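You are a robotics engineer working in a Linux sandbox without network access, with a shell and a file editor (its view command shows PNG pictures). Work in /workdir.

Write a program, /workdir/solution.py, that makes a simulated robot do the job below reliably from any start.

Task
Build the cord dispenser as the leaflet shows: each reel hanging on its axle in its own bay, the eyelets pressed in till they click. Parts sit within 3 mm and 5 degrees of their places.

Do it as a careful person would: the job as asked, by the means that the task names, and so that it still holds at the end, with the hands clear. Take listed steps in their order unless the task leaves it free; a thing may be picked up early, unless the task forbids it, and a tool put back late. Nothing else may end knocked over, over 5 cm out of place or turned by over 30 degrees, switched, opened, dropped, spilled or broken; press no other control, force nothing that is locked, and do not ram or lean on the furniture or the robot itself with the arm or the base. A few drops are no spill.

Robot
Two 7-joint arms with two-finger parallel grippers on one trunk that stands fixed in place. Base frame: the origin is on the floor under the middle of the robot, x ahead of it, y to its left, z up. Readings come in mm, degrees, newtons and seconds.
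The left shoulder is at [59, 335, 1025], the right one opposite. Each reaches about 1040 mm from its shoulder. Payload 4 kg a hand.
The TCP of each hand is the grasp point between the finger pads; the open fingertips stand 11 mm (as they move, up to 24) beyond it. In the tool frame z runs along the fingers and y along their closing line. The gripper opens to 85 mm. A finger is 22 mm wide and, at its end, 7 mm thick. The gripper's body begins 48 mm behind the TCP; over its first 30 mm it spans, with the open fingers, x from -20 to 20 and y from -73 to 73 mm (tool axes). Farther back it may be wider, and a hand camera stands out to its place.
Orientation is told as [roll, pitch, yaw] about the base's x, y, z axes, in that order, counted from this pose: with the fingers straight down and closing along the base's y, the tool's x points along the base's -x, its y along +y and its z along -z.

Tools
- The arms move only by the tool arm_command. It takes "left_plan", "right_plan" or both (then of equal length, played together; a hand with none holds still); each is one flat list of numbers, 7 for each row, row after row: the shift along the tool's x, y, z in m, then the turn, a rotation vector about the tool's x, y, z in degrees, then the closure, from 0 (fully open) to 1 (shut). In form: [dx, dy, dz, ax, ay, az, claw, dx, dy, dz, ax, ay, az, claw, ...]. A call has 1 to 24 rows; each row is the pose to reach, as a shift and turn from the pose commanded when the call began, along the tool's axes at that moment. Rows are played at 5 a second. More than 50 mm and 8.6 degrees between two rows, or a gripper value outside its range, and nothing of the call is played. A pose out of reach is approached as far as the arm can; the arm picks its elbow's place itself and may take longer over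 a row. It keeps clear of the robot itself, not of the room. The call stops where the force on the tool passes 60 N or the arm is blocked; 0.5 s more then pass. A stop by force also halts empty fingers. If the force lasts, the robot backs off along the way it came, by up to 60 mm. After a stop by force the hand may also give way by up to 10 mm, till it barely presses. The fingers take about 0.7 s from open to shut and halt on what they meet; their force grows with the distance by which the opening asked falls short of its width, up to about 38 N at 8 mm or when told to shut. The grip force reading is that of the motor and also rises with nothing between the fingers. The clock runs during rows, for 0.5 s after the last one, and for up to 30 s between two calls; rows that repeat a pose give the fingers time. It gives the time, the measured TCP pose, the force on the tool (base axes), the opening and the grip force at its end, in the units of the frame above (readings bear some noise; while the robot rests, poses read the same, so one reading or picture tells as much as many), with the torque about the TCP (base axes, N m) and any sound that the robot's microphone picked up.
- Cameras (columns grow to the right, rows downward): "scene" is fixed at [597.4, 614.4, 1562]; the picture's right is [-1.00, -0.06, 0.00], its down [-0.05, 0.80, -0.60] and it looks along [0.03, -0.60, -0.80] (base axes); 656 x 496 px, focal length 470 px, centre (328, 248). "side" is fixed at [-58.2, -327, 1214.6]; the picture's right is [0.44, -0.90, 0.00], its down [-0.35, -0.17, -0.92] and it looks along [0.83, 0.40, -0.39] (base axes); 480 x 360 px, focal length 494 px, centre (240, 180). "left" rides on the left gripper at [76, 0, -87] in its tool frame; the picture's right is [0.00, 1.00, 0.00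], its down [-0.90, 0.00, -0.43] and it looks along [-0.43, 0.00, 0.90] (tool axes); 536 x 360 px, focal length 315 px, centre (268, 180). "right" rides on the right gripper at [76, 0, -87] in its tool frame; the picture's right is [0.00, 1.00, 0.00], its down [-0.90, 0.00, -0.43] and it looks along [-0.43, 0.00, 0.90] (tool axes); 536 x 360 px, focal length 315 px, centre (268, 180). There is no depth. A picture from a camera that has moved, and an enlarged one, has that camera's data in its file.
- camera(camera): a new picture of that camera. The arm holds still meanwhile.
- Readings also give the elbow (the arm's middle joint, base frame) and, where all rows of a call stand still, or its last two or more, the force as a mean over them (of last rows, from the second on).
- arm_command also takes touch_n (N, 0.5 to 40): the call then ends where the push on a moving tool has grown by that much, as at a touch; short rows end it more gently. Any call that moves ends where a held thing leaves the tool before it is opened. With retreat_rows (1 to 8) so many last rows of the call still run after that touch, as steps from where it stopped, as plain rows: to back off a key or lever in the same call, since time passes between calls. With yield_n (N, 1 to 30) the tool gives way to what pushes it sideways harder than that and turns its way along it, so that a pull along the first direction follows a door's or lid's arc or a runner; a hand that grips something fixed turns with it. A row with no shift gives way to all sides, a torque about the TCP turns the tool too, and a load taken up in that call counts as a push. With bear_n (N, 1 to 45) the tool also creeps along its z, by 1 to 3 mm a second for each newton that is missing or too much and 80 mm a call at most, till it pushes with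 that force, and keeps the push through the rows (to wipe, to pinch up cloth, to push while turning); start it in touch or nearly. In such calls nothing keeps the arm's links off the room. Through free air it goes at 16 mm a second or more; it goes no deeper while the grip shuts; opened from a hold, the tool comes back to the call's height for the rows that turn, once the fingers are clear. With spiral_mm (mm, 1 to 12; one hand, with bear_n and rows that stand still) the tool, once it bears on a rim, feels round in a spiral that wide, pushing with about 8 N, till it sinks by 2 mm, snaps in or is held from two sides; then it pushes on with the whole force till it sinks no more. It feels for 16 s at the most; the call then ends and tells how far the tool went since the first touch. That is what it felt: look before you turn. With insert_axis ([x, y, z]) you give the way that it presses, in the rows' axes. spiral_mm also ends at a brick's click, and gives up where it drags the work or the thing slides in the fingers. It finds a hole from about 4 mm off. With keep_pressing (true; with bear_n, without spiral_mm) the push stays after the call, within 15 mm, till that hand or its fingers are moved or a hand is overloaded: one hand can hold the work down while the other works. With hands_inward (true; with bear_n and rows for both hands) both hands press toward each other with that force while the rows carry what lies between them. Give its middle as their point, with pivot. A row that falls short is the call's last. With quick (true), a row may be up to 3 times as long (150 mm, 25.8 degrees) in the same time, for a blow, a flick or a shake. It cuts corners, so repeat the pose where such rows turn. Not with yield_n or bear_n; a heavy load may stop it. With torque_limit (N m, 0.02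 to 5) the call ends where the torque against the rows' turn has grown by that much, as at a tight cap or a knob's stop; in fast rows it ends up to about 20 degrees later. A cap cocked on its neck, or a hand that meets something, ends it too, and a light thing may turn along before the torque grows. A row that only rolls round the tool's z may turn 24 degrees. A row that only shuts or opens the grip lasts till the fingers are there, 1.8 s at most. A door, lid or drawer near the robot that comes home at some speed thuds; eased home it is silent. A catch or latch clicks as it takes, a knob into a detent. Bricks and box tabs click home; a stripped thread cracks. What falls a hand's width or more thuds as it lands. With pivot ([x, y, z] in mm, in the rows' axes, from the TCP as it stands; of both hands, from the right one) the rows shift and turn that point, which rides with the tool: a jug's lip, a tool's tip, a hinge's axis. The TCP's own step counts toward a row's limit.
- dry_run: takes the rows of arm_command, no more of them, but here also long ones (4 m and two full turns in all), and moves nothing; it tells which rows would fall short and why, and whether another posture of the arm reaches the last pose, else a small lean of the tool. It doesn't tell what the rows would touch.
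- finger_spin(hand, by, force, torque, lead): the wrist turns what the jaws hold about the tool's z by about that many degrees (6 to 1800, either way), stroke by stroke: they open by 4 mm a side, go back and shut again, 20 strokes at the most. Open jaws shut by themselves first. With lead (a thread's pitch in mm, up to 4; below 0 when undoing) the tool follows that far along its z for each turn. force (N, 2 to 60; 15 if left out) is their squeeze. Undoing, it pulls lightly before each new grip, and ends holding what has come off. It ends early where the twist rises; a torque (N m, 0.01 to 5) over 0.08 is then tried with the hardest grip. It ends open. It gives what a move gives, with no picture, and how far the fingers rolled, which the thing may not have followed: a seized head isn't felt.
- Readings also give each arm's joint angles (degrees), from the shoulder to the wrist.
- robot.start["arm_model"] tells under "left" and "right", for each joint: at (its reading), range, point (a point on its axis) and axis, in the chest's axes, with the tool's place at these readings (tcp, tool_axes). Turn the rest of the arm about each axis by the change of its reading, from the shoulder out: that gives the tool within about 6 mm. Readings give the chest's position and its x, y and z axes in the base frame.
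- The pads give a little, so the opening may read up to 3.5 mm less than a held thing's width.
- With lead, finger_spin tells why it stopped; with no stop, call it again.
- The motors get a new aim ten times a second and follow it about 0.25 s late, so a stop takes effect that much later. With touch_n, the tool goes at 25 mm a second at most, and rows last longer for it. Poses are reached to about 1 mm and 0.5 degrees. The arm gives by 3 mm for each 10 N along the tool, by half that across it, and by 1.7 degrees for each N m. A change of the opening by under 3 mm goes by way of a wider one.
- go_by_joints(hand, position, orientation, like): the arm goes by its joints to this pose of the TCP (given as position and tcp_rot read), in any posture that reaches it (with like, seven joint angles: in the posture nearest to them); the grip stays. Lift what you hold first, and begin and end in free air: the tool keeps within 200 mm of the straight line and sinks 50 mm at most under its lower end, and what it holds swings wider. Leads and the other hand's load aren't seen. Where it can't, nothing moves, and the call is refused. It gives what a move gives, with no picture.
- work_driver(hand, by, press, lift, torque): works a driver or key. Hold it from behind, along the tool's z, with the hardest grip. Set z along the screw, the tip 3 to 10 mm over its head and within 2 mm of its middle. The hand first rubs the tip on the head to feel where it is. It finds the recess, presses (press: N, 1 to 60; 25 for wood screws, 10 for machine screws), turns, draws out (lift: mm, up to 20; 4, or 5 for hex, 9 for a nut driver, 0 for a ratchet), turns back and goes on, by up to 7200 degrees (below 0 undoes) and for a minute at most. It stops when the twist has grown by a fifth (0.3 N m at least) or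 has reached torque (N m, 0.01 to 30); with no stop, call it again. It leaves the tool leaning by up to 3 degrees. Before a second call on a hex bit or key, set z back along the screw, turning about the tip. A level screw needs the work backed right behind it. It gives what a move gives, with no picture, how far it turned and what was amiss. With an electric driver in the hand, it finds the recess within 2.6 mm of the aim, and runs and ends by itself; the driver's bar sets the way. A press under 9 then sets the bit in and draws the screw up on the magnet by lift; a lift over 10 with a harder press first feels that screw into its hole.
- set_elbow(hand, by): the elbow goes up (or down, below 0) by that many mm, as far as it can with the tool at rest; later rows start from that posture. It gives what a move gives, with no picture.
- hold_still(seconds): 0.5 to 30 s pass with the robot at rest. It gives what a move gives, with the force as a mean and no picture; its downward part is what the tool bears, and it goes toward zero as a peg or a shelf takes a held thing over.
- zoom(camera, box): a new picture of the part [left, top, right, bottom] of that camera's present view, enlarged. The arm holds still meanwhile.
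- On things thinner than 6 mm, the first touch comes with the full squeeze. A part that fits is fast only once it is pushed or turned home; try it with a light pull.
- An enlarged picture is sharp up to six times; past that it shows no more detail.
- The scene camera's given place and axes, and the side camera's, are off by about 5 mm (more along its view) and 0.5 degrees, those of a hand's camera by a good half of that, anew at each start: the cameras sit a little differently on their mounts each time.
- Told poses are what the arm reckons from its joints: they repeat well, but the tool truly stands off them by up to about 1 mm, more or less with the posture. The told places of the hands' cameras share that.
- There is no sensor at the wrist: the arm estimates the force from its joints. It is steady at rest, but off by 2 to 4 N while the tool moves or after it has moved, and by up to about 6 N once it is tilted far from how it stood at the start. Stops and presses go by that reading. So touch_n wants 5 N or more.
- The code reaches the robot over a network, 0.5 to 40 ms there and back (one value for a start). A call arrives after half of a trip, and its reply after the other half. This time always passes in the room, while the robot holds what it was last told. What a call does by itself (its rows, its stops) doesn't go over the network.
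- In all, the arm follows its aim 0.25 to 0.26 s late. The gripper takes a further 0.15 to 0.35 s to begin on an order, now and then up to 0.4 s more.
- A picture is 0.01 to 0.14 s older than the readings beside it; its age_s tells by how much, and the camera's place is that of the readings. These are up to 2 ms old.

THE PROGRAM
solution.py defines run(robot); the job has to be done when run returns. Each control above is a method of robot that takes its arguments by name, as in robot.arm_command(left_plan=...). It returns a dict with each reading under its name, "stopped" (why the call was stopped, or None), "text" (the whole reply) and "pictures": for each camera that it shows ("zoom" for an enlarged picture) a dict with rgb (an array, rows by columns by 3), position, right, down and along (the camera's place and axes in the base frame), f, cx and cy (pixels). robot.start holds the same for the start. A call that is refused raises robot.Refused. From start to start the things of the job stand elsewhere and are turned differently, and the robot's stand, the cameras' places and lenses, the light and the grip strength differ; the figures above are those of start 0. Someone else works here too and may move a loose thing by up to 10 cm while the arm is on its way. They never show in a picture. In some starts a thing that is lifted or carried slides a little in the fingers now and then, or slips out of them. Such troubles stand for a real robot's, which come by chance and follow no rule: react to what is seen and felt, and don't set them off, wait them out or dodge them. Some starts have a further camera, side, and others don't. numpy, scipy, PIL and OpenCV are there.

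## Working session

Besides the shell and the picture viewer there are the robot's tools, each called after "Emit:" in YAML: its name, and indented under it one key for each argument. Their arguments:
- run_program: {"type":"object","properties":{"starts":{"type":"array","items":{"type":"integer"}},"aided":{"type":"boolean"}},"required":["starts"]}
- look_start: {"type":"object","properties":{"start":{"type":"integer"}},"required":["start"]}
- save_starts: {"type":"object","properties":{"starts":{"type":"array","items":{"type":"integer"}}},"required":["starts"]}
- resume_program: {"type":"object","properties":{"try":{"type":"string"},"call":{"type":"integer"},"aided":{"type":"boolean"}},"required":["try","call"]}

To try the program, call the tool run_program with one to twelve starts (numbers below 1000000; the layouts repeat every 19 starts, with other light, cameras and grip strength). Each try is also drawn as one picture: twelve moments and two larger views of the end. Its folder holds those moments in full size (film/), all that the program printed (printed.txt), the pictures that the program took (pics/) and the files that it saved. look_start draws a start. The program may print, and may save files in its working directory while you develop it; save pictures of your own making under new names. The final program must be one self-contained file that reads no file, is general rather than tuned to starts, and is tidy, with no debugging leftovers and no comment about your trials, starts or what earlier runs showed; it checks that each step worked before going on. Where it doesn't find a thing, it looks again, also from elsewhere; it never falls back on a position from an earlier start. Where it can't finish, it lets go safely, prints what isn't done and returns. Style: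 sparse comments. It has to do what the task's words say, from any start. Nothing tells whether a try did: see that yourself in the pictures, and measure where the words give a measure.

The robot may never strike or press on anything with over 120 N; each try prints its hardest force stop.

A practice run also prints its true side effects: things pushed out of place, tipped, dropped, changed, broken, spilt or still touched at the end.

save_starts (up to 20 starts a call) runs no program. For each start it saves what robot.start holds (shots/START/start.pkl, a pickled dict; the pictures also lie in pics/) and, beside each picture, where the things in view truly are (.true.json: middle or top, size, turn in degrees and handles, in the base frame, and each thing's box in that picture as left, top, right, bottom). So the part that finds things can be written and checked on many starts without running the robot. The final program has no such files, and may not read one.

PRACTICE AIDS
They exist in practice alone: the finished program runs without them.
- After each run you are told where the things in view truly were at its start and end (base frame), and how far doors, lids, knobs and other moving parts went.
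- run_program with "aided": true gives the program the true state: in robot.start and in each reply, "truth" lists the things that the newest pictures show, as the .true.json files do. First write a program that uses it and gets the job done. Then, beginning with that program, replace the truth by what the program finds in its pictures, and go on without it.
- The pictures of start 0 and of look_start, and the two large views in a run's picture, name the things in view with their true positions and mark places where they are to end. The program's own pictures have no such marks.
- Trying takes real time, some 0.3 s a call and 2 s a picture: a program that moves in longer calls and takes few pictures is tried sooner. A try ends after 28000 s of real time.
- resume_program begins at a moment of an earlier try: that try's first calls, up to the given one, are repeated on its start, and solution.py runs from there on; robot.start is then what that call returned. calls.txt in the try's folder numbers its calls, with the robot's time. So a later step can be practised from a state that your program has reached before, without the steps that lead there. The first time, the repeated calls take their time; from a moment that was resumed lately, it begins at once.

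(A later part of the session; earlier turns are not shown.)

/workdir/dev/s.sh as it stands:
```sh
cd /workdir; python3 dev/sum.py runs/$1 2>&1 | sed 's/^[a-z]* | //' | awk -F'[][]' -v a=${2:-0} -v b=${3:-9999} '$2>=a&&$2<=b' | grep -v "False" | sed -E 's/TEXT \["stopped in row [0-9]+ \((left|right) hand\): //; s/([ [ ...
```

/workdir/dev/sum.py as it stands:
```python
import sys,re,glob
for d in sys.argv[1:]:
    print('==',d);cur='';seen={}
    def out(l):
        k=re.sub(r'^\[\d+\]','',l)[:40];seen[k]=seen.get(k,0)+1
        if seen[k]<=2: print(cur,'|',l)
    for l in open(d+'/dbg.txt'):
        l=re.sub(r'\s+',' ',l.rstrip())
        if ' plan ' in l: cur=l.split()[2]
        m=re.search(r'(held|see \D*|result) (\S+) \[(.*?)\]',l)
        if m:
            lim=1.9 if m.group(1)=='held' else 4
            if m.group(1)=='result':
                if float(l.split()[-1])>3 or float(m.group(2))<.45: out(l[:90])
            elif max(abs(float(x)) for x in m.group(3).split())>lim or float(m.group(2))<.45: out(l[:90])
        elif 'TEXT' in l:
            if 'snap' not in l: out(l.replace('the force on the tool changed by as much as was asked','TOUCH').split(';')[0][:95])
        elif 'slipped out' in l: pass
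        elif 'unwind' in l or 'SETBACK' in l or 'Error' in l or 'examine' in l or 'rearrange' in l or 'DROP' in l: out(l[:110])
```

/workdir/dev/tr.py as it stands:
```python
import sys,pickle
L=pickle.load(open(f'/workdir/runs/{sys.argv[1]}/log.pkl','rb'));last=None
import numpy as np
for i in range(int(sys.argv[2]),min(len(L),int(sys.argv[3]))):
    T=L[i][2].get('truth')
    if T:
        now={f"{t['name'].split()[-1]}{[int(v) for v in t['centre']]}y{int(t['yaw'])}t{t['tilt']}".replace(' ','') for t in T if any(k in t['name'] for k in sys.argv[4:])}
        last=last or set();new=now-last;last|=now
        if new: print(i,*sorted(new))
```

```bash
cd /workdir && cat src/60_job.py
```

```text
# ---------------------------------------------------------------- the job

SURVEY_SPOTS = ((620, -230), (790, -200), (740, 30), (590, 30), (620, 310), (810, 290))
AWKWARD = 16


class Job:
    def __init__(self, robot):
        self.arms = [Arm(robot, "left"), Arm(robot, "right")]
        self.bench = Bench()
        self.held = self.grasp = self.in_hand = None
        self.tries_in_hand = 0

    # ------------------------------------------------------------ moving about

    def overhead(self, pose):
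        """The pose raised till the hand passes over everything on the table."""
        return raised(pose, max(0, self.bench.top(self.held) + 18 - apply(pose, hand_shape(0).corners)[:, 2].min()))

    def travel(self, goal):
        arm = self.arm
        if norm((place(goal) - place(arm.aim))[:2]) > 25 or norm(to_twist(inv(arm.aim) @ goal)[3:]) > 12:
            for via in (self.overhead(arm.aim), self.overhead(goal)):
                if not np.allclose(via, arm.aim) and not np.allclose(via, goal):
                    arm.move(via)
        arm.move(goal)

    def carry(self, goal):
        """Takes the held part to over goal, no higher than the things on the way require."""
        arm, height = self.arm, self.arm.aim[2, 3]
        points = np.vstack([hand_shape(self.grasp.width).skin, apply(self.in_hand, self.held.shape.skin)])

        def at_height(pose):
            return raised(pose, height - pose[2, 3])

        def free(pose):
            return self.bench.room(apply(at_height(pose), points) - 8 * Z, self.held, within=11) > 10

        # What stands far back is first drawn forward, away from the leaflet.
        behind = arm.aim[0, 3] - max(goal[0, 3], self.bench.base[0, 3] + 30)
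        for end in [shift(-behind) @ arm.aim] * int(behind > 30) + [goal]:
            way = [arm.aim, *arm.way(arm.aim, end, 8, 3)]
            for k, pose in enumerate(way):
                if not free(pose):
                    if k > 2:
                        arm.move(at_height(way[k - 2]), 20)
                    while not all(map(free, way[k:k + 8])):
                        height += 6
                    arm.move(at_height(arm.aim), 20)
            arm.move(at_height(end), 20)
            dbg('  carried', height - self.bench.table)

    def park(self):
        self.travel(level((470, self.arm.side * 470, 1080), self.arm.side * 45) @ DOWN)
        with contextlib.suppress(Setback):
            self.arm.unwind()

    def use(self, arm):
        if arm is not self.arm:
            self.park()
            self.arm = arm

    # ------------------------------------------------------------ finding things

    def view_of(self, spot, distance, avoid=()):
        """A view of a spot on the table, from another side than the views to avoid."""
        spot = np.r_[spot[:2], self.bench.table + 25]
        if self.held:
            self.arm.move(raised(self.overhead(raised(self.arm.aim, -60)), 60), 20)
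        else:
            self.use(min(self.arms, key=lambda arm: norm(spot - arm.shoulder) - 120 * (arm is self.arm)))
        self.travel(self.overhead(self.arm.viewpoint(spot, distance, [place(view.pose) for view in avoid])))
        if not self.held:
            self.arm.grip(OPEN)
        view = self.arm.look()
        if self.held:
            self.check_hold()
            view.screens.append((self.held.shape, self.held.pose))
        return view

    def survey(self):
        bench = self.bench
        for arm in self.arms:
            arm.calibrate()
        views = [self.view_of(spot, 340) for spot in SURVEY_SPOTS]
        self.find_base(views[2:4])
        if not label_shows(views, bench.base):
            bench.set_base(bench.base @ turn(z=180))
        for name, count in KIT.items():
            kind = KINDS[name]
            for score, pose in detect(views, kind, kind.rests[:1], bench.table, bench.things(), 5 * count + 2):
                if bench.missing(name) and not occupied(kind, pose, bench.things()):
                    dbg('found', kind.name, score, to_twist(pose))
                    if score < kind.good + 0.13:
                        bench.last_seen[name] = place(pose)
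                        break
                    bench.add(kind, pose)
        for name in KIT:
            with contextlib.suppress(Setback):
                self.search(name)

    def find_base(self, views=()):
        bench, views = self.bench, list(views)
        known, kind = bench.base is not None, Kind("base", bench.assembly, "wood", 0.5)
        facing = heading(bench.base) if known else 0
        for spot in [*([place(bench.base)] * 2 if known else [None]), *SURVEY_SPOTS]:
            if spot is not None:
                views.append(self.view_of(spot, 340, views))
            trials = [fit(views[-2:], bench.assembly, level(place(guess), facing + wrap(heading(guess) - facing, 180)),
                          (3, 3, 1 if known else 5, 0.1, 0.1, 1))
                      for view in views[-2:] for guess in candidates(view, kind, kind.rests, bench.table, (), 6)]
            pose, score = max(trials, key=second, default=(None, 0))
            dbg('find base', score, pose is not None and to_twist(pose))
            if score > kind.good:
                if not known and abs(pose[2, 3] - bench.table) > 4:
                    bench.table = pose[2, 3]
                return bench.set_base(level((*pose[:2, 3], bench.table), heading(pose)))
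        raise Setback("the base is not to be found")

    def search(self, name):
        """Looks for the missing parts of a sort, first where one was last seen."""
        bench, kind, views, examined = self.bench, KINDS[name], [], []
        spots = [bench.last_seen[name]] * 2 if name in bench.last_seen else []
        for spot in [*spots, *SURVEY_SPOTS] if bench.missing(name) else ():
            views.append(self.view_of(spot, 290, views))
            for rests in (kind.rests, kind.odd_rests):
                for score, pose in detect(views[-1:], kind, rests, bench.table, bench.things())[:4]:
                    fresh = all(norm(place(pose) - other) > 35 for other in examined)
                    if score > 0.65 * kind.good and fresh and bench.bears(kind, pose):
                        examined.append(place(pose))
                        dbg(' candidate', score, to_twist(pose))
                        if self.examine(kind, pose) and not bench.missing(name):
                            return
        if not bench.loose(name):
            raise Setback(f"no {name} is to be found")

    def examine(self, kind, guess):
        """Looks at what may be a part from several sides. True if it is one; it is then added to the bench."""
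        bench, wide, close, poses = self.bench, [], [], [guess]
        middle = apply(guess, kind.inner).mean(0)
        for _ in range(3):
            wide.append(self.view_of(middle, 200 + kind.size.max() / 3, wide))
            close.append(self.arm.look(apply(guess, kind.shape.corners), 40) if kind.size.max() < 100 else wide[-1])
            poses += candidates(wide[-1], kind, kind.rests + kind.odd_rests, bench.table, bench.things(), 5,
                                (middle[:2] - 55, middle[:2]))
        over = shift(z=2 * kind.shape.corners[:, 2].min() + kind.size[2]) @ turn(y=180)
        trials = [(pose, 0) for pose in [*poses, guess @ over]]
        for spread, keep in ((3, 6), (1.5, 3), (1, 1)):
            freedom = np.r_[[spread] * 3, np.minimum(spread * 4, spread * 200 / np.maximum(
                np.roll(kind.size, 1), np.roll(kind.size, 2)))]
            # A rail's plain underside always fits as well as its top does.
            trials = sorted((match(close, kind, pose, freedom, bench.things()) for pose, _ in trials),
                            key=lambda trial: trial[1] + 0.07 * trial[0][2, 2] * (kind.shape in RAILS))[-keep:]
            dbg('   trials', [(round(s, 2), round(p[2, 2], 1)) for p, s in trials])
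        pose, score = kind.plainest(trials[0][0], bench.table), trials[0][1]
        dbg(' examine', kind.name, score, to_twist(pose), bench.bears(kind, pose))
        if score < 0.9 * kind.good or occupied(kind, pose, bench.things()) or not bench.bears(kind, pose):
            return False
        bench.add(kind, pose)
        return True

    # ------------------------------------------------------------ measuring

    def see_base(self, views, shifts=(0,)):
        """Finds the base exactly, close to where it was. False if it is not there."""
        bench = self.bench
        loose = [(part.shape, part.pose) for part in bench.loose()]
        guess = level(place(bench.base), heading(bench.base))
        pose, score = max((fit(views, bench.assembly, guess @ shift(x), (2, 2, 1, 0.15, 0.15, 0.8), loose)
                           for x in shifts), key=second)
        dbg('  base', score, to_twist(pose))
        there = score > 0.45 and norm(place(pose) - place(guess)) < 10
        if there:
            bench.set_base(pose)
        return there

    def see_part(self, part, view, coloured=True):
        """Finds a loose part exactly, close to where it was. Returns how far off that was."""
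        before, others = part.pose, self.bench.things(part)
        freedom = freedom_at(before, 2.5, 0.1, 0.1, 2) * part.kind.telling
        pose, score = fit([view], part.shape, before, freedom, others)
        dbg('  see', part.name, score, to_twist(inv(before) @ pose), place(pose), colour_share([view], part.kind, pose, others))
        if score < 0.85 * part.kind.good or coloured and colour_share([view], part.kind, pose, others) < 0.25:
            raise self.bench.lose(part, "is not where it was")
        part.pose = pose
        return part.way_to(before, LEVEL)

    def check_hold(self):
        part = self.held
        part.pose = self.arm.pose @ self.in_hand
        if self.arm.gap < self.grasp.width / 2:
            self.held = None
            raise self.bench.lose(part, "has slipped out of the fingers")

    def see_held(self, view=None):
        """Finds how the held part sits in the fingers. Returns how far it has shifted."""
        self.check_hold()
        part, tool, guess = self.held, self.arm.pose, self.held.pose
        small = part.shape in (EYELET, AXLE)
        if small or view is None:
            view = self.arm.look(part.corners(), 30)
        freedom = freedom_at(guess, 1.5, 0.4, 0.4, 0.2 if small else 2, tool[:3, 1]) * part.kind.telling
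        if part.shape in RAILS:
            freedom[4] = 2
        for width in (1, 4):
            trials = [fit([view], part.shape, raised(guess, -slid), freedom * width)
                      for slid in range(0, 30 if part.shape is CHEEK else 18, 4)]
            pose, score = max(trials, key=lambda trial: trial[1] - 0.005 * norm(place(trial[0]) - place(guess)))
            dbg('  held', score, to_twist(inv(guess) @ pose), 'gap', self.arm.gap)
            if score > part.kind.good:
                if part.shape is AXLE and abs(pose[2, 3] - guess[2, 3]) < 1.5:
                    pose[2, 3] = guess[2, 3]
                part.pose, self.in_hand = pose, inv(tool) @ pose
                return part.way_to(guess)
        raise Setback(f"the {part.name} has shifted in the fingers")

    # ------------------------------------------------------------ planning

    def plans(self, part, start, targets, exact=True):
        """The easiest way to take a part from start to each of the targets."""
        best, easiest = [Plan(np.inf, None, None, None, None)] * len(targets), self.bench.easiest
        for arm, grasp in itertools.product(self.arms, part.how.grasps):
            cost = grasp.cost + (arm is not self.arm)
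            if any(cost < plan.cost for plan in best) and (grasp.exact or not exact):
                taking, source = easiest(arm, part, start, grasp.pose, part.opening(grasp))
                for k, target in enumerate(targets):
                    if cost + taking < best[k].cost:
                        putting, end = easiest(arm, part, raised(target, 1), grasp.pose, grasp.width + 8)
                        plan = Plan(cost + taking + putting, arm, grasp, source, raised(end, -1))
                        best[k] = min(best[k], plan, key=first)
        return best

    def fetch(self, name, targets):
        """Picks up the handiest part for the most awkward of the targets, and returns that target."""
        for _ in range(5):
            self.search(name)
            parts = self.bench.loose(name)
            parts = [part for part in parts if self.bench.on_base(part)] or parts
            table = [[(plan.cost, plan, part) for plan in self.plans(part, part.pose, targets)] for part in parts]
            options = [min(column, key=first) for column in zip(*table)]
            cost, plan, part = max([option for option in options if option[0] < AWKWARD] or [min(options, key=first)],
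                                   key=first)
            dbg(' plan', name, plan.arm and plan.arm.name, plan.cost, plan.arm and (place(plan.start), lean_of(plan.start @ plan.grasp.pose), np.array(plan.arm.posture(plan.start @ plan.grasp.pose)), np.array(plan.arm.posture(plan.end @ plan.grasp.pose))))
            if cost < AWKWARD or not self.rearrange(part, targets, cost):
                self.pick(part, plan)
                return plan.end
        raise Setback(f"the {name} cannot be taken to its place")

    def rearrange(self, part, targets, limit=np.inf):
        """Sets a part down where it is easier to take on to a target. False if that gains nothing."""
        extras, stations = self.bench.stations(part)
        onward = np.array([60 - 30 * pose[2, 2] if part.shape in RAILS and pose[2, 2] < 0.9 else
                           min(map(first, self.plans(part, pose, targets)), default=0) for pose in stations])
        plans = self.plans(part, part.pose, stations, exact=False)
        if all(plan.cost + cost == np.inf for plan, cost in zip(plans, onward)):
            good = np.argsort(onward)[:12]
            onward = [min(onward[good] + [*map(first, self.plans(part, pose, stations[good], exact=False))])
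                      if plan.arm else np.inf for plan, pose in zip(plans, stations)]
        options = [plan._replace(cost=extra + plan.cost + cost)
                   for extra, plan, cost in zip(extras, plans, onward) if plan.arm and cost < limit - 4]
        if options:
            plan = min(options, key=first)
            dbg(' rearrange', part.name, plan.arm.name, plan.cost, to_twist(plan.end), lean_of(plan.start @ plan.grasp.pose), lean_of(plan.end @ plan.grasp.pose))
            self.pick(part, plan)
            self.set_down(plan.end)
        return bool(options)

    # ------------------------------------------------------------ picking up and setting down

    def hover(self, part, grasp):
        """Brings the open hand just short of its grasp and finds the part exactly."""
        for _ in range(4):
            goal = part.pose @ grasp.pose
            self.travel(raised(goal, part.corners()[:, 2].max() + 14 - apply(goal, hand_shape(0).corners)[:, 2].min()))
            self.arm.grip(part.opening(grasp))
            if self.see_part(part, self.arm.look(part.corners())) < 4:
                return
        raise self.bench.lose(part, "does not keep still")

    def reach_down(self, part, grasp):
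        arm, goal = self.arm, part.pose @ grasp.pose
        arm.trim()
        arm.feel(goal, 8, 5)
        if arm.pose[2, 3] > goal[2, 3] + 3:
            self.bench.blocked.append(goal)
            arm.move(raised(arm.pose, 30))
            raise self.bench.lose(part, "cannot be reached by the fingers")

    def centre_axle(self, reel, grasp):
        """Centres the reel between the fingers, then the axle, whose length proves that it is there."""
        arm = self.arm
        self.reach_down(reel, grasp)
        arm.grip(grasp.width - 2)
        arm.grip(OPEN)
        self.reach_down(reel, pinch(0, (0, 0, 0), 63, 7, np.degrees(np.arcsin(grasp.pose[0, 2]))))
        arm.grip(58)
        length = arm.gap
        dbg('  squeeze', arm.gap)
        arm.grip(reel.opening(grasp))
        arm.move(raised(reel.pose @ grasp.pose, 3), 8)
        if length < 61.3:
            self.bench.threaded.remove(reel.name)
            self.bench.last_seen["axle"] = place(reel.pose)
            raise Setback(f"the {reel.name} has no axle in it")

    def pick(self, part, plan):
        if not plan.arm:
            raise self.bench.lose(part, "cannot be grasped where it lies")
        self.use(plan.arm)
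        arm, grasp, part.pose = plan.arm, plan.grasp, plan.start
        self.hover(part, grasp)
        if part.name in self.bench.threaded and grasp.exact:
            self.centre_axle(part, grasp)
        self.reach_down(part, grasp)
        arm.grip(0)
        lag = to_twist(inv(arm.pose) @ part.pose @ grasp.pose)
        dbg('  gap', arm.gap, arm.force, lag)
        if abs(arm.gap - grasp.width + 1) > (3 if grasp.exact else 8):
            self.bench.blocked.append(part.pose @ grasp.pose)
            arm.grip(max(arm.gap, grasp.width) + part.how.spare)
            arm.move(raised(arm.aim, 30))
            raise self.bench.lose(part, "was not between the fingers")
        self.held, self.grasp, self.tries_in_hand = part, grasp, 0
        self.in_hand = from_twist(lag * (1, 0, 1, 0, 1, 0)) @ inv(grasp.pose)
        arm.move(raised(arm.aim, 14), 5)

    def let_go(self):
        self.check_hold()
        self.held = None
        self.arm.grip(self.arm.gap + 9)

    def set_down(self, pose=None):
        """Sets the held part down at pose, or else wherever that is easiest."""
        part, arm, bench = self.held, self.arm, self.bench
        if pose is None:
            options = [(extra, *bench.easiest(arm, part, station, inv(self.in_hand), self.grasp.width + 8))
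                       for extra, station in zip(*bench.stations(part))]
            pose = min(options, key=lambda option: option[0] + min(option[1], 99))[2]
        self.carry(pose @ inv(self.in_hand))
        arm.move(raised(pose @ inv(self.in_hand), 25), 20)
        with contextlib.suppress(Setback):
            self.see_held()
        if self.held:
            arm.settle(raised(pose @ inv(self.in_hand), 13))
            arm.feel(raised(pose @ inv(self.in_hand), -0.5), 6, 2)
            self.let_go()
            arm.move(arm.aim @ shift(z=-35), 8)
            bench.lose(part, "has been set down")
            if any(alike(pose, home, 3) for home in bench.homes[part.name]):
                bench.add(part.kind, pose)

    # ------------------------------------------------------------ mounting

    def line_up(self, end):
        """Brings the held part just above where it engages. end is its seat's pose in the base's frame."""
        part, arm, bench = self.held, self.arm, self.bench
        self.carry(bench.base @ end @ inv(self.in_hand))
        for looks, height in enumerate((15, 5, 2, 2, 2)):
            view = arm.look()
            self.see_held(view)
            if not self.see_base([view], (0,) if looks else range(-60, 61, 12)):
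                self.find_base()
                raise Setback("the base was not where it had been")
            sideways = part.way_to(bench.base @ end, LEVEL)
            dbg('  off', sideways, to_twist(inv(bench.base @ end) @ part.pose))
            arm.trim()
            arm.move(raised(bench.base @ end @ inv(self.in_hand), part.how.entry + height), 3 if looks else 20)
            if looks > 1 and sideways < 1.5:
                return

    def lower(self, end):
        """Lowers the held part into its seat; where it sits on a rim, it tries a little to each side."""
        part, arm = self.held, self.arm
        for nudge in ((0, 0), (-2, 0), (2, 0), (0, 1.7), (0, -1.7)):
            goal = self.bench.base @ shift(*nudge) @ end @ inv(self.in_hand)
            if any(nudge):
                arm.settle(raised(goal, part.how.entry + 2))
            for _ in range(2):
                free = arm.force  # dbg
                arm.feel(raised(goal, 1 if part.shape is REEL else -1.5), 7 if part.shape is REEL else 10, 1.5)
                self.check_hold()
                dbg('  down', nudge, to_twist(inv(self.bench.base @ end) @ part.pose), arm.force - free)
                if arm.pose[2, 3] < goal[2, 3] + part.how.engaged:
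                    return
            arm.move(raised(arm.pose, part.how.entry + 3), 4)
            if self.see_held() > 3:
                break
        raise Setback(f"the {part.name} does not go in")

    def bear_down(self, force, clicks):
        """Presses harder step by step, up to force or till more clicks are heard than so far."""
        arm, free = self.arm, self.arm.force
        for _ in range(force // 3):
            if arm.force[2] - free[2] < force and arm.clicks == clicks:
                arm.push(4)
                dbg('  push', place(arm.pose), arm.force - free)
        arm.move(arm.pose, 4)

    def press_home(self, part, clicks):
        """Presses on the top of a part with the shut fingertips."""
        arm, top = self.arm, apply(part.pose, (0, 0, part.shape.corners[:, 2].max()))
        poses = [pinch(0, top, 0, -abs(lean) / 8, lean, heading(self.bench.base) + yaw).pose
                 for lean in LEANS for yaw in range(0, 360, 180 if part.shape is CHEEK else 30)]
        goal = min(poses, key=lambda pose: arm.effort(pose) - 3 * self.bench.room(
            apply(pose, hand_shape(0).skin), part, within=3))
        self.travel(raised(goal, 45))
        arm.grip(0)
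        arm.settle(raised(goal, 12))
        arm.feel(raised(goal, -6), 5, 2)
        self.bear_down(25 if part.shape is EYELET else 8, clicks)
        arm.move(raised(goal, 60), 20)
        arm.grip(40)

    def is_seated(self, part, end, within=3.0):
        """Looks whether a part is in its seat; if in doubt, from further sides too."""
        views = [self.arm.look()]
        while True:
            self.see_base(views)
            seat = self.bench.base @ end
            freedom = np.array([1.5, 1.5, 2.5, 1.5, 1.5, 1]) * part.kind.telling
            part.pose, score = max((fit(views, part.shape, raised(seat, height), freedom, self.bench.things(part))
                                    for height in (0, part.how.entry)), key=second)
            dbg('  result', score, to_twist(inv(seat) @ part.pose), part.way_to(seat))
            if score > part.kind.good and part.way_to(seat) < within:
                return True
            if len(views) == 3:
                return False
            views.append(self.view_of(place(seat), 230, views))

    def put(self, end):
        part, arm, bench = self.held, self.arm, self.bench
        self.line_up(end)
        clicks = arm.clicks
        self.lower(end)
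        if part.shape is not REEL:
            self.bear_down(25 if part.shape is EYELET else 4, clicks)
        self.let_go()
        arm.move(raised(arm.aim, 50), 20)
        if part.shape is EYELET:
            if arm.clicks == clicks:
                self.press_home(part, clicks)
            home = arm.clicks > clicks or self.is_seated(part, end, 1.4)
        else:
            home = self.is_seated(part, end)
            if not home and part.shape is not REEL and part.way_to(bench.base @ end, LEVEL) < 4:
                self.press_home(part, self.arm.clicks)
                home = self.is_seated(part, end)
        if not home:
            raise bench.lose(part, "has not gone home")
        bench.set_seat(part, min(STEPS[part.name], key=lambda seat: norm(seat - place(end))))

    def thread(self, reel):
        """Pushes the held axle through a reel where it lies. A reel that gives way shows that the axle missed."""
        axle, arm, bench = self.held, self.arm, self.bench
        reel.pose = bench.easiest(arm, axle, reel.pose, self.grasp.pose, 18)[1]

        def goal(y, z):
            return reel.pose @ shift(0, y, z) @ inv(self.in_hand)

        def push_to(y, z):
            arm.trim()
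            arm.feel(goal(y, z), 8, 3)
            dbg('  in', to_twist(inv(reel.pose) @ arm.pose @ self.in_hand))
            self.check_hold()
            return self.see_part(reel, arm.look(), False)

        self.carry(goal(-68, 0))
        arm.move(goal(-64, 14), 12)
        self.see_held()
        self.see_part(reel, arm.look(), False)
        arm.move(goal(-60, 0), 5)
        try:
            for z in (0, 1.6, -1.6):
                arm.settle(goal(-56.5, z))
                if push_to(-49.5, z) < 1.5:
                    break
            else:
                raise Setback(f"the axle does not find the bore of the {reel.name}")
            for y in (-40, -22, -2):
                given = push_to(y, z)
                z -= 0.8 * (given > 2)
                if given > 7 and y < -30:
                    raise Setback(f"the axle pushes the {reel.name} away")
        except Setback:
            arm.move(goal(-65, 0), 5)
            raise
        self.let_go()
        bench.parts.remove(axle)
        bench.threaded.add(reel.name)
        arm.move(goal(-15, 2), 8)

    def tuck_in(self, reel):
        """Looks whether an axle sticks out of a reel; if so, pushes it in with the side of the shut fingers."""
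        bench, views = self.bench, []
        for _ in range(2):
            self.view_of(place(reel.pose), 230, views)
            views.append(self.arm.look(apply(reel.pose, REEL.corners * (1, 3.5, 1))))
        offset, arm = axle_offset(views, reel.pose, bench.things()), self.arm
        dbg('  tuck', offset)
        if abs(offset) < 5:
            return
        facing = reel.pose @ turn(z=180 * (offset > 0))
        goal = min((facing @ pinch(0, (0, -44, 0), 0, 5, 0, yaw, tilt).pose
                    for yaw in (-90, 90) for tilt in both_ways(0, 15, 30)), key=arm.effort)
        start = shift(*(offset + 7 * np.sign(offset)) * reel.pose[:3, 1]) @ goal
        self.travel(raised(start, 45))
        arm.grip(0)
        for pose in (start, goal):
            arm.feel(pose, 8, 4)
        arm.move(raised(arm.aim, 50), 10)
        bench.threaded.add(reel.name)

    def prepare_reel(self, name):
        """Takes a step towards a reel that lies ready with its axle in it. True if it does already."""
        bench = self.bench
        self.search(name)
        reel = bench.loose(name)[0]
        stray = bench.missing("axle") and norm(bench.last_seen.get("axle", 0) - place(reel.pose)) < 90
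        disturbed = bench.last_seen.pop(name, None) is not None
        if (disturbed if name in bench.threaded else stray) and reel.pose[2, 2] > 0.9:
            self.tuck_in(reel)
        if name in bench.threaded:
            return True
        if any(alike(reel.pose, home, 6) for home in bench.homes[name]) or not self.rearrange(reel, []):
            self.fetch("axle", [reel.pose])
            self.thread(reel)
        return False

    def advance(self, name):
        """Mounts one part of a sort, or takes a step towards that."""
        bench = self.bench
        if self.held:
            self.check_hold()
            self.tries_in_hand += 1
            if self.tries_in_hand > 3 or self.held.name != name or not self.grasp.exact:
                return self.set_down()
        elif KINDS[name].shape is REEL and not self.prepare_reel(name):
            return None
        seats = [bench.base @ shift(*seat) for seat in bench.open_seats(name)]
        if not self.held:
            return self.put(inv(bench.base) @ self.fetch(name, seats))
        cost, end = min((bench.easiest(self.arm, self.held, seat, inv(self.in_hand), self.grasp.width + 8)
                         for seat in seats), key=first)
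        return self.put(inv(bench.base) @ end) if cost < np.inf else self.set_down()

    def complete(self, name):
        """Mounts all parts of a sort, trying again after setbacks."""
        tries, trouble = Counter(), Setback(f"the {name} cannot be taken to its place")
        while seats := self.bench.open_seats(name):
            tries[len(seats)] += 1
            if tries[len(seats)] > 16:
                raise trouble
            try:
                self.advance(name)
            except Setback as setback:
                dbg('SETBACK', setback)
                trouble = setback

    def withdraw(self):
        """Sets down what is still held and takes the hand out of the way."""
        for _ in range(3):
            with contextlib.suppress(Setback):
                if self.held:
                    self.set_down()
                return self.park()
        return print("The hand could not be taken clear.")


def run(robot):
    job = Job(robot)
    try:
        job.survey()
        for name in STEPS:
            job.complete(name)
    except Setback as setback:
        print(f"Giving up: {setback}. Not mounted:",
              ", ".join(name for name in STEPS for _ in job.bench.open_seats(name)))
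    job.withdraw()
```

```bash
cd /workdir && cat src/55_bench.py && cat dev/tail.py dev/drops.py
```

```text
# ---------------------------------------------------------------- how each part is handled

# A grasp's pose is the tool's, in the part's frame. One that is not exact only serves to move a part on the table.
Grasp = namedtuple("Grasp", "cost width pose exact")
# spare: extra opening on the way in; twins: turns that leave the part the same;
# entry: the height above its seat at which it meets its neighbours; engaged: the height below which it is in.
Handling = namedtuple("Handling", "spare twins entry engaged grasps")
Plan = namedtuple("Plan", "cost arm grasp start end")


def pinch(cost, point, width, depth, lean=0, yaw=0, tilt=0, exact=True):
    """A grasp with the fingertips depth past point; lean turns about the closing line, tilt about the part's y."""
    pose = shift(*point) @ turn(y=-tilt) @ turn(z=yaw) @ turn(y=-lean) @ DOWN @ shift(z=depth - fingertip(width))
    return Grasp(cost, width, pose, exact)


def both_ways(*values):
    return sorted({e * value for value in values for e in (-1, 1)}, key=abs)


LEANS = both_ways(*range(0, 41, 5))


def cheek_grasps():
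    for lean in LEANS:
        yield pinch(0, (0, 0, 50), 18, 14, lean)
    for lean in both_ways(0, 20, 35, 45, 55, 90):
        yield pinch(4, (0, 0, 52), 44, 1.5, lean, 90, exact=False)
    for lean, tilt in itertools.product((-90, 90), repeat=2):
        yield pinch(4, (0, 0, 35), 70, 4, lean, 90, tilt, False)


def rail_grasps():
    """A tilted hand holds a rail across its diagonal, and so reaches farther."""
    for tilt, depth, y, lean in itertools.product(both_ways(0, 12, 17, 22, 28), (10, 7, 4), both_ways(0, 7),
                                                  both_ways(0, 5, 10, 15)):
        yield pinch(abs(lean) / 10 + abs(y) / 10 + 2 * bool(tilt) + ((10 - depth) / 3) ** 2,
                    (0, y, 5), 23.5 if tilt else 22, depth, lean, 90, tilt)
    for y, depth in itertools.product(both_ways(0, 55, 95), (3.5, -0.5)):
        for tilt in both_ways(0, 25, 90, 147):
            yield pinch(6 + abs(y) / 20 - depth / 2, (0, y, 5), 10 if abs(tilt) == 90 else 23, depth, 0, 90, tilt, False)


def eyelet_grasps():
    for lean in range(0, 56, 5):
        yield pinch(lean / 10, (0, 0, 5.5), 18, max(0.5, 4 - lean / 8), lean)
    for lean in both_ways(20, 45, 65, 90, 115, 135, 180):
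        yield pinch(5, (0, 0, 5.5), 18, 5 if abs(lean) == 90 else 0.5 if abs(lean) < 120 else -2.5, lean,
                    exact=abs(lean) < 50)


def axle_grasps():
    for tilt, depth in itertools.product(both_ways(0, 5, 10, 15, 20, 30), (7.5, 3.5)):
        yield pinch(7.5 - depth + abs(tilt) / 10, (0, -35.4, 0), 10, depth, 0, -90, tilt)
    for y, lean, depth in itertools.product(both_ways(0, 15, 30), both_ways(0, 25, 50), (3.5, 1)):
        yield pinch(5 - depth + abs(y) / 15, (0, y, 0), 10, depth, lean, -90, exact=False)


def reel_grasps():
    for lean in LEANS:
        yield pinch(0, (0, 0, 18.5), 46, 4 - 8 * np.tan(np.radians(abs(lean))), lean)
    for tilt in range(0, 360, 30):
        for depth in (6, -1):
            yield pinch(5 - depth / 3, (0, 0, 0), 46, depth, 0, 90, tilt, False)
        for lean in both_ways(40, 55):
            yield pinch(5, (0, -21 * np.sign(lean), 0), 56, 10, lean, 90, tilt, False)


HALF_TURNS = [turn(), turn(z=180)]
HANDLING = {
    CHEEK: Handling(16, HALF_TURNS, 12, 8, [*cheek_grasps()]),
    **dict.fromkeys(RAILS, Handling(9, HALF_TURNS, 11, 7, [*rail_grasps()])),
    EYELET: Handling(10, [turn(z=yaw) for yaw in range(0, 360, 15)], 10, 6.5, [*eyelet_grasps()]),
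    AXLE: Handling(12, HALF_TURNS, 3, 3, [*axle_grasps()]),
    REEL: Handling(26, HALF_TURNS, 20, 9, [*reel_grasps()]),
}

# The leaflet's steps: a sort of part and its seats in the frame of the dispenser's base.
STEPS = {
    "cheek": [(0, y, 8) for y in SLOTS],
    "tie rail": [(PIN_X, 0, 38)],
    "guide rail": [(-PIN_X, 0, 38)],
    "eyelet": [(-PIN_X, y, 52) for y in BAYS.values()],
    **{colour + " reel": [(0, y, 63.5)] for colour, y in BAYS.items()},
}
KIT = {**{name: len(seats) for name, seats in STEPS.items()}, "axle": len(BAYS)}


# ---------------------------------------------------------------- what is known of the things on the table

class Part:
    def __init__(self, kind, pose):
        self.kind, self.name, self.shape, self.pose = kind, kind.name, kind.shape, pose
        self.how = HANDLING[self.shape]
        self.seat = None

    def opening(self, grasp):
        return grasp.width + (self.how.spare if grasp.exact else 9)

    def corners(self):
        return apply(self.pose, self.shape.corners)

    def way_to(self, pose, axes=(1, 1, 1)):
        """The longest way that any corner has to that pose."""
        return norm((self.corners() - apply(pose, self.shape.corners)) * axes, axis=1).max()


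class Bench:
    def __init__(self):
        self.table, self.base, self.assembly = TABLE, None, BASE
        self.parts, self.racks, self.threaded, self.blocked = [], [], set(), []
        self.homes = {name: [] for name in KIT}
        self.last_seen = {}

    def things(self, *but):
        return [(BASE, self.base), *self.racks] + [(part.shape, part.pose) for part in self.parts if part not in but]

    def loose(self, name=None):
        return [part for part in self.parts if not part.seat and name in (None, part.name)]

    def open_seats(self, name):
        return [seat for seat in STEPS[name] if all(part.seat != seat for part in self.parts)]

    def missing(self, name):
        known = sum(part.name == name for part in self.parts)
        return known + len(self.threaded) * (name == "axle") < KIT[name]

    def add(self, kind, pose):
        pose = kind.plainest(pose, self.table)
        self.parts.append(Part(kind, pose))
        homes = self.homes[kind.name]
        if lies_like(raised(kind.rests[0], self.table), pose, 1) and len(homes) < KIT[kind.name]:
            homes.append(pose)
            if kind.shape in RACKS:
                self.racks.append((RACKS[kind.shape], pose))

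    def lose(self, part, why):
        self.parts.remove(part)
        self.last_seen[part.name] = place(part.pose)
        return Setback(f"the {part.name} {why}")

    def set_base(self, pose):
        self.base = pose
        for part in self.parts:
            if part.seat:
                part.pose = pose @ shift(*part.seat)

    def set_seat(self, part, seat):
        part.seat, whole = seat, Shape(6)
        whole.add(self.assembly, 0 * Z)
        whole.add(part.shape, np.array(seat))
        self.assembly = whole
        self.set_base(self.base)
        self.blocked.clear()

    def top(self, *but):
        return max([self.table + 70] + [part.corners()[:, 2].max() for part in self.parts if part not in but])

    def room(self, points, *but, within=8, floor=True):
        """How far the points stay from the table and the things on it."""
        room = min(points[:, 2].min() - self.table, within) if floor else within
        points = points[points[:, 2] < self.table + 130]
        for shape, at in self.things(*but):
            local = apply(inv(at), points)
            local = local[((local > shape.corners.min(0) - within) & (local < shape.corners.max(0) + within)).all(1)]
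            if len(local):
                room = min(room, shape.distance(local).min())
        return room

    def on_base(self, part):
        return BASE.distance(apply(inv(self.base) @ part.pose, part.shape.skin) * LEVEL + 10 * Z).min() < 0

    def bears(self, kind, pose):
        """Whether a part can stay at a pose: as it lies by itself, or against another thing."""
        return (any(lies_like(raised(rest, self.table), pose, 5) for rest in kind.rests)
                or self.room(apply(pose, kind.shape.skin), floor=False) < 7)

    def easiest(self, arm, part, pose, grasp, gap):
        """(cost, pose) of the twin of a part's pose at which the grasp is easiest."""
        best = (np.inf, pose)
        for cost, twin in sorted(((arm.effort(pose @ t @ grasp), pose @ t) for t in part.how.twins), key=first):
            if cost < best[0]:
                tool = twin @ grasp
                room = self.room(apply(tool, hand_shape(gap).skin), part)
                cost += 3 * max(0, 1 - room) + 6 * sum(norm(to_twist(inv(tool) @ bad)) < 10 for bad in self.blocked)
                best = min(best, (cost if room > -2.5 else np.inf, twin), key=first)
        return best

    def free_spots(self, part):
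        """The roomiest spot near a part, and the roomiest near the middle of the table."""
        homes = np.array([home[:2, 3] for homes in self.homes.values() for home in homes])
        spots = grid(homes.min(0) + 40, (self.base[0, 3] + 40, homes[:, 1].max()), 25, self.table)
        taken = np.vstack([apply(at, shape.skin)[:, :2] for shape, at in self.things(part)])
        lack = np.maximum(part.kind.size.max() / 2 + 45 - KDTree(taken).query(spots[:, :2])[0], 0)
        return [spots[np.argmin(8 * lack + norm(spots - near, axis=1))]
                for near in (place(part.pose), (600, 0, self.table))]

    def stations(self, part):
        """The costs and poses of the places where a part can be set down to be grasped anew."""
        kind, homes = part.kind, self.homes[part.name]
        found = [(0, home) for home in homes]
        if part.shape in RAILS:
            found += [(8, home @ shift(x) @ kind.resting((0, roll), 0)) for home in homes
                      for x in both_ways(0, 20) for roll in both_ways(57, 112)
                      if np.cos(np.radians(roll)) > part.pose[2, 2] + 0.3]
        else:
            lying = {EYELET: [(0, 90)], CHEEK: [(0, 0), (90, 0)]}.get(part.shape, [(0, 0)])
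            found += [(8, level(spot, yaw) @ kind.centred(kind.resting(angles, 0))) for spot in self.free_spots(part)
                      for angles in lying for yaw in range(0, 360 if any(angles) else 180, 30)]
        outline = part.shape.skin * 1.1
        found = [(cost, pose) for cost, pose in found if part.way_to(pose) > 6
                 and self.room(apply(raised(pose, 4 + part.how.entry * (not cost)), outline), part) > 0]
        return [*map(first, found)], np.array([*map(second, found)])


class _Log:
    def __init__(s, robot):
        s.r, s.Refused, s.start, s.log = robot, robot.Refused, robot.start, []
        s.keep('start', {}, robot.start)

    def keep(s, n, k, o):
        o = dict(o)
        o['pictures'] = {c: {**p, 'rgb': cv2.imencode('.png', np.asarray(p['rgb']))[1]} for c, p in o.get('pictures', {}).items()}
        s.log.append((n, k, o))

    def __getattr__(s, n):
        def f(**k):
            o = getattr(s.r, n)(**k)
            s.keep(n, k, o)
            if n not in ('camera', 'zoom'):
                ex = [l for l in o['text'].split('\n') if not l.startswith(('left_', 'right_', 'chest', 'time_s', 'left joints', 'right joints'))]
                if ex:
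                    dbg('TEXT', ex)
            return o
        return f


_run, _lines = run, []


def dbg(*a):
    _lines.append(f'[{len(_L.log)-1}] ' + ' '.join(str(round(float(x), 2)) if isinstance(x, float) else str(x) for x in a))


def run(robot):
    global _L
    import pickle, traceback, time
    np.set_printoptions(precision=2, suppress=True, linewidth=200)
    _L = _Log(robot)
    t0 = time.time()
    try:
        _run(_L)
    except Exception:
        dbg(traceback.format_exc()); print(traceback.format_exc()[-600:])
    finally:
        dbg('real', time.time() - t0, 'cpu', time.process_time())
        pickle.dump(_L.log, open('log.pkl', 'wb'))
        open('dbg.txt', 'w').write('\n'.join(_lines) + '\n')


import random
_pick, _play = Job.pick, Arm.play
_D = {'t': None, 'rng': None}


def pick(self, part, plan):
    _D['rng'] = _D['rng'] or random.Random(int(np.asarray(self.arm.robot.start['pictures']['left']['rgb']).sum()) + SEED)
    _D['t'] = None
    _pick(self, part, plan)
    _D['job'] = self
    if _D['rng'].random() < RATE.get(part.name.split()[-1], 0) and plan.grasp.exact:
        _D['t'] = _D['rng'].randrange(1, SPAN)


def play(self, poses, **o):
    if _D['t'] is None or not _D['job'].held or o:
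        return _play(self, poses, **o)
    _D['t'] -= len(poses)
    if _D['t'] > 0:
        return _play(self, poses)
    k = max(0, len(poses) + _D['t'] - 2)
    _D['t'] = None
    if k > 12:
        _play(self, poses[:k - 12]); poses = poses[k - 12:]; k = 12
    batch = poses[:k + 5]
    claw = float(np.interp(self.gap + 6, (0, 20.9, 42.8, OPEN), (1, 0.75, 0.5, 0)))
    rows = [[*to_twist(inv(self.aim) @ p) / (1e3, 1e3, 1e3, 1, 1, 1), 1.0 if i < k else claw] for i, p in enumerate(batch + [batch[-1]] * 3)]
    rows += [[*to_twist(inv(self.aim) @ raised(batch[-1], h)) / (1e3, 1e3, 1e3, 1, 1, 1), claw] for h in (8, 16)]
    self.read(self.call(self.robot.arm_command, **{self.name + "_plan": np.ravel(rows).tolist()}))
    self.aim = self.pose
    _play(self, [self.aim] * 3)
    dbg('DROP', _D['job'].held.name, place(batch[min(k + 2, len(batch) - 1)] @ _D['job'].in_hand).round())
    return "the held thing left the tool"


Job.pick, Arm.play = pick, play
_complete = Job.complete


def complete(self, name):
    try:
        _complete(self, name)
    except Setback as s:
        dbg('SETBACK FAILED', name, s); print('FAILED', name, s)
        self.withdraw()


Job.complete = complete
```

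```bash
cd /workdir && sh dev/s.sh 015_start20 600 690 | tail -40; timeout 100 python3 dev/tr.py 015_start20 640 685 2>&1 | tail -30
```

```text
[622] DROP yellow reel [ 762 -128 832]
[634] examine yellow reel 0.83 [ 762 -122 771 0.05 16 178] True
[640] rearrange yellow reel right 15 [ 764 -174 776 -0. 0. -176] [29 -0.19 0. ] [39 2.14 -
[681] TEXT ['heard: thud']
[682] ! the base was not where it had been
[682] ! FAILED yellow reel the base was not where it had been
```

```bash
cd /workdir && cat src/50_arm.py
```

```text
# ---------------------------------------------------------------- an arm and its camera

DOWN = turn(y=180)
LENS = shift(76, 0, -87) @ turn(y=-25.55) @ turn(z=90)
OPEN = 85.3
USUAL_JOINTS = (-38, 20, -30, 80, 10, 83, 145)


class Setback(Exception):
    """A step did not work out and may be tried again."""


def lean_of(pose):
    """The tool's lean from the vertical, as a rotation vector in the base frame."""
    axis = np.cross(-Z, pose[:3, 2])
    return unit(axis) * np.degrees(np.arctan2(norm(axis), -pose[2, 2]))


def yaw_of(pose):
    return heading(turn(*-lean_of(pose)) @ pose)


def raised(pose, height):
    return shift(z=height) @ pose


class Arm:
    def __init__(self, robot, name):
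        self.robot, self.name = robot, name
        self.side = 1 if name == "left" else -1
        self.shoulder = np.add(robot.start["chest position"], robot.start["arm_model"][name]["point"][1])
        self.mount_error = np.eye(4)
        self.opening = OPEN
        self.clicks = 0
        self.read(robot.start)
        self.aim = self.pose
        self.cast = (0, 0)
        self.cast = colour_cast(self.view(robot.start["pictures"][name]))

    def call(self, control, **arguments):
        try:
            reply = control(**arguments)
        except self.robot.Refused as refusal:
            raise Setback(f"the robot refused a call: {refusal}") from refusal
        self.clicks += len(re.findall("heard:.*(?:snap|click)", reply["text"]))
        return reply

    def read(self, reply):
        angles = Rotation.from_euler("xyz", reply[self.name + "_tcp_rot"], degrees=True)
        self.pose = shift(*reply[self.name + "_position"]) @ turn(*angles.as_rotvec(degrees=True)) @ DOWN
        self.gap = reply[self.name + "_finger_gap"]
        self.force = np.array(reply[self.name + "_contact_force"])
        self.joints = reply[self.name + "_joint angles"]

    def posture(self, pose):
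        """The wrist's distance from the shoulder, its bend and its roll, with the elbow up and out."""
        out = place(pose) - 309.5 * pose[:3, 2] - self.shoulder
        span, ahead = norm(out), unit(out)
        outward = unit(np.cross(Z, ahead))
        elbow = 0.82 * np.cross(ahead, outward) + 0.57 * self.side * outward
        slant = np.arccos(np.clip((span ** 2 + 314.5 ** 2 - 421 ** 2) / (2 * span * 314.5), -1, 1))
        forearm = (np.cos(slant) * ahead - np.sin(slant) * elbow) @ pose[:3, :3]
        return span, np.degrees(np.arccos(forearm[2])), -self.side * np.degrees(np.arctan2(forearm[1], forearm[0]))

    def strain(self, pose):
        """0 for an easy pose, growing towards the arm's limits; infinite beyond them."""
        span, bend, roll = self.posture(pose)
        if not 300 < span < 731 or bend > 113 or abs(roll) > 177:
            return np.inf
        return (max(span - 690, 0) / 20) ** 2 + (max(abs(roll) - 160, 0) / 6) ** 2 + max(bend - 103, 0) / 5

    def effort(self, pose):
        """How unhandy it is to work at a pose, coming from above."""
        if pose[2, 2] > -0.4:
            return np.inf
        return (max(self.strain(pose), self.strain(raised(pose, 40))) + abs(self.posture(pose)[2] - 125) / 80
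                + (norm(lean_of(pose)) / 25) ** 2)

    def play(self, poses, **options):
        """Plays poses as rows. Returns why the arm stopped early, or None."""
        claw = float(np.interp(self.opening, (0, 20.9, 42.8, OPEN), (1, 0.75, 0.5, 0)))
        for done in range(0, len(poses), 20):
            batch = poses[done:done + 20]
            rows = [[*to_twist(inv(self.aim) @ pose) / (1e3, 1e3, 1e3, 1, 1, 1), claw] for pose in batch]
            reply = self.call(self.robot.arm_command, **{self.name + "_plan": np.ravel(rows).tolist()}, **options)
            self.read(reply)
            if reply["stopped"] or "out of reach" in reply["text"]:
                self.aim = self.pose
                return reply["stopped"] or "out of reach"
            self.aim = batch[-1]
        return None

    def way(self, start, goal, step, turn_step):
        """Poses on the straight line to goal; the wrist rolls the way round that its joint allows."""
        spin = wrap(yaw_of(goal) - yaw_of(start))
        if abs(spin) > 5 or norm(place(goal) - place(start)) > 120:
            spin += 360 * round((self.side * (self.joints[6] - self.posture(goal)[2]) - spin) / 360)
        a, b = (np.r_[place(pose), lean_of(pose)] for pose in (start, goal))
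        count = int(max(norm(b[:3] - a[:3]) / step, (norm(b[3:] - a[3:]) + abs(spin)) / turn_step)) + 1
        strides = np.ones(count) if count < 2 or step < 10 else np.r_[0.4, np.ones(count - 1), 0.5, 0.15]
        return [from_twist(a + t * (b - a)) @ turn(z=yaw_of(start) + t * spin) @ DOWN
                for t in np.cumsum(strides) / strides.sum()]

    def move(self, goal, step=45.0, turn_step=8.0):
        for _ in range(3):
            gap = self.gap
            stop = self.play(self.way(self.aim, goal, step, turn_step))
            if self.gap < gap - 6:
                raise Setback(f"something has slipped out of the {self.name} hand")
            if stop is None or np.abs(to_twist(inv(goal) @ self.pose)).max() < 1.5:
                return
            if stop != "out of reach" and "left the tool" not in stop:
                break
        raise Setback(f"the {self.name} arm stopped: {stop}")

    def unwind(self):
        """Changes to the usual posture at the present pose, if the arm is in another one."""
        if np.abs(np.subtract(self.joints, USUAL_JOINTS)).max() > 80:
            angles = Rotation.from_matrix((self.aim @ DOWN)[:3, :3]).as_euler("xyz", degrees=True)
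            self.read(self.call(self.robot.go_by_joints, hand=self.name, position=place(self.aim).tolist(),
                                orientation=angles.tolist(), like=list(USUAL_JOINTS)))
            dbg('unwind', self.joints, to_twist(inv(self.aim) @ self.pose))

    def feel(self, goal, force, step=3.0):
        """Moves slowly to goal, or till the hand meets that force."""
        self.play(self.way(self.aim, goal, step, 2.0), touch_n=force)

    def push(self, depth):
        """Aims deeper than the hand can go, at a slant that makes the yielding arm press straight down."""
        inward = unit((self.shoulder - place(self.aim)) * (1, 1, 0))
        goal = shift(*depth * (0.22 * inward - Z)) @ self.aim
        self.play(self.way(self.aim, goal, 2.0, 2.0) + [goal])

    def trim(self, share=0.8):
        """Takes the arm's present lag behind its aim into account for the next move."""
        self.aim = self.aim @ from_twist(to_twist(inv(self.aim) @ self.pose) * share * np.repeat((1, 0.6), 3))

    def settle(self, goal):
        """Moves to a goal nearby as exactly as the arm can."""
        for _ in range(3):
            self.trim()
            self.move(goal, 3)
            if norm(to_twist(inv(goal) @ self.pose)) < 0.55:
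                return

    def grip(self, opening):
        if opening != self.opening:
            self.opening = opening
            self.play([self.aim] * 3)

    def view(self, picture):
        return View(picture, self.pose @ LENS @ self.mount_error, [(hand_shape(self.gap, False), self.pose)], self.cast)

    def look(self, points=None, margin=18):
        """A picture of the hand's camera, enlarged to the given points if any."""
        if points is not None:
            whole = self.view(self.robot.start["pictures"][self.name])
            pixels = np.clip(whole.project(points), 0, whole.size)
            half = whole.size / 2 * np.clip(((np.ptp(pixels, axis=0) + 2 * margin) / whole.size).max(), 0.25, 1)
            middle = np.clip((pixels.min(0) + pixels.max(0)) / 2, half, whole.size - half)
            if half[0] < 0.42 * whole.size[0]:
                box = [int(v) for v in (*(middle - half), *(middle + half))]
                return self.view(self.call(self.robot.zoom, camera=self.name, box=box)["pictures"]["zoom"])
        return self.view(self.call(self.robot.camera, camera=self.name)["pictures"][self.name])

    def calibrate(self):
        """Finds how the camera sits on its mount from where it sees the open finger pads."""
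        pads = pads_shape(self.gap)
        views = [self.look(apply(self.pose, half), 26) for half in np.split(pads.points, 2)]
        for view in views:
            view.screens = []
        seen, score = max((fit(views, pads, self.pose @ shift(*offset), (1.7, 1.7, 1.7, 0.2, 0.2, 0.2), finest=0.05)
                           for offset in itertools.product((-5, 0, 5), repeat=3)), key=lambda trial: trial[1])
        dbg('cal', score)
        if score > 0.65:
            self.mount_error = inv(LENS) @ inv(seen) @ views[0].pose
        return score > 0.65

    def viewpoint(self, spot, distance, avoid=()):
        """The easiest pose whose camera looks steeply at spot, from other sides than the eyes to avoid."""
        out = spot - self.shoulder
        bearing = np.degrees(np.arctan2(out[1], out[0]))
        best, least = None, np.inf
        for lean, yaw in itertools.product(range(0, 41, 8), range(0, 181, 15)):
            pose = turn(z=bearing) @ turn(y=-lean) @ turn(z=self.side * yaw) @ DOWN
            pose[:3, 3] = spot - apply(pose @ LENS, distance * unit(np.array([0, -0.12, 1])))
            sight = unit(place(pose @ LENS) - spot)
            cost = self.strain(pose) + 12 * (1 - sight[2]) + abs(self.posture(pose)[2] - self.joints[6]) / 40
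            cost += sum(12 * max(0, 0.5 - norm(sight - unit(eye - spot))) for eye in avoid)
            if cost < least:
                best, least = pose, cost
        return self.viewpoint(spot - 0.05 * out, distance) if best is None else best
```

```bash
cd /workdir && cat dev/tr.py dev/pic.py; awk -F'[][]' '$2>=640 && $2<=690' runs/015_start20/dbg.txt | cut -c1-150
```

```text
import sys,pickle
L=pickle.load(open(f'/workdir/runs/{sys.argv[1]}/log.pkl','rb'));last=None
import numpy as np
for i in range(int(sys.argv[2]),min(len(L),int(sys.argv[3]))):
    T=L[i][2].get('truth')
    if T:
        now={f"{t['name'].split()[-1]}{[int(v) for v in t['centre']]}y{int(t['yaw'])}t{t['tilt']}".replace(' ','') for t in T if any(k in t['name'] for k in sys.argv[4:])}
        last=last or set();new=now-last;last|=now
        if new: print(i,*sorted(new))
exec(open('/workdir/dev/common.py').read())
L=load(f'/workdir/runs/{sys.argv[1]}/log.pkl');ims=[]
for a in sys.argv[2:]:
    i=int(a.split(':')[0]);P=L[i][2]['pictures'];c=a.split(':')[1] if ':' in a else None
    while not P: i-=1;P=L[i][2]['pictures']
    im=cv2.imdecode(P[c or list(P)[0]]['rgb'],1);cv2.putText(im,str(i),(4,20),0,.7,(255,0,255),2);ims.append(im)
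mont(ims,3,sc=.7)
[640]    off -4 0.23 2.99
[640]    off -24 0.34 -24.0
[640]    off -29 0.27 -29.0
[640]    off -34 0.24 -34.0
[640]    off -44 0.3 -42.95
[640]    off 4 0.6 3.02
[640]    off 9 0.58 3.01
[640]   tuck 3.02
[640]  plan yellow reel None inf None
[640]  rearrange yellow reel right 15.52 [ 764.08 -174.15  776.     -0.      0.   -176.93] [29.22 -0.19  0.  ] [39.94  2.14 -0.  ]
[644]   see yellow reel 0.79 [-0.23 -0.04 -0.06 -0.04  0.    0.06] [ 762.87 -122.02  771.74] 0.79
[646]   gap 54.1 [ 0.4  1.  -0.8] [-0.04  0.04 -0.21  0.2  -0.14  0.01]
[649]   carried 82.37
[651]   held 0.78 [ 0.    0.02 -0.15 -0.09 -0.   -0.04] gap 54.1
[656]  plan yellow reel right 2.26 (array([ 764.08, -174.15,  776.  ]), array([  1.34, -24.96,   0.  ]), array([591.25,  44.02, 128.04]), array([689.4
[661]   see yellow reel 0.75 [-0.69  0.51 -0.25  0.01 -0.   -0.05] [ 763.37 -173.68  775.75] 0.89
[666]   squeeze 62.9
[670]   gap 46.0 [ 0.9  1.4 -0.9] [-0.16  0.12  0.32  0.07 -0.    0.18]
[675]   carried 165.78
[676]   held 0.73 [ 0.46 -0.07 -0.34 -0.05  0.   -0.16] gap 46.0
[676]   base 0.17 [820.27  27.85 742.33   0.11   0.2   -8.56]
[679] find base 0.16 [754.36 106.4  739.97  -0.05   0.03  69.55]
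[681] TEXT ['heard: thud']
[682] find base 0.52 [798.45  37.48 739.03  -0.12  -0.01   6.27]
[682] SETBACK the base was not where it had been
[682] SETBACK FAILED yellow reel the base was not where it had been
[684]   carried 253.16
[686]   held 0.82 [ 0.08  0.06  0.11  0.01 -0.    0.08] gap 46.0
```

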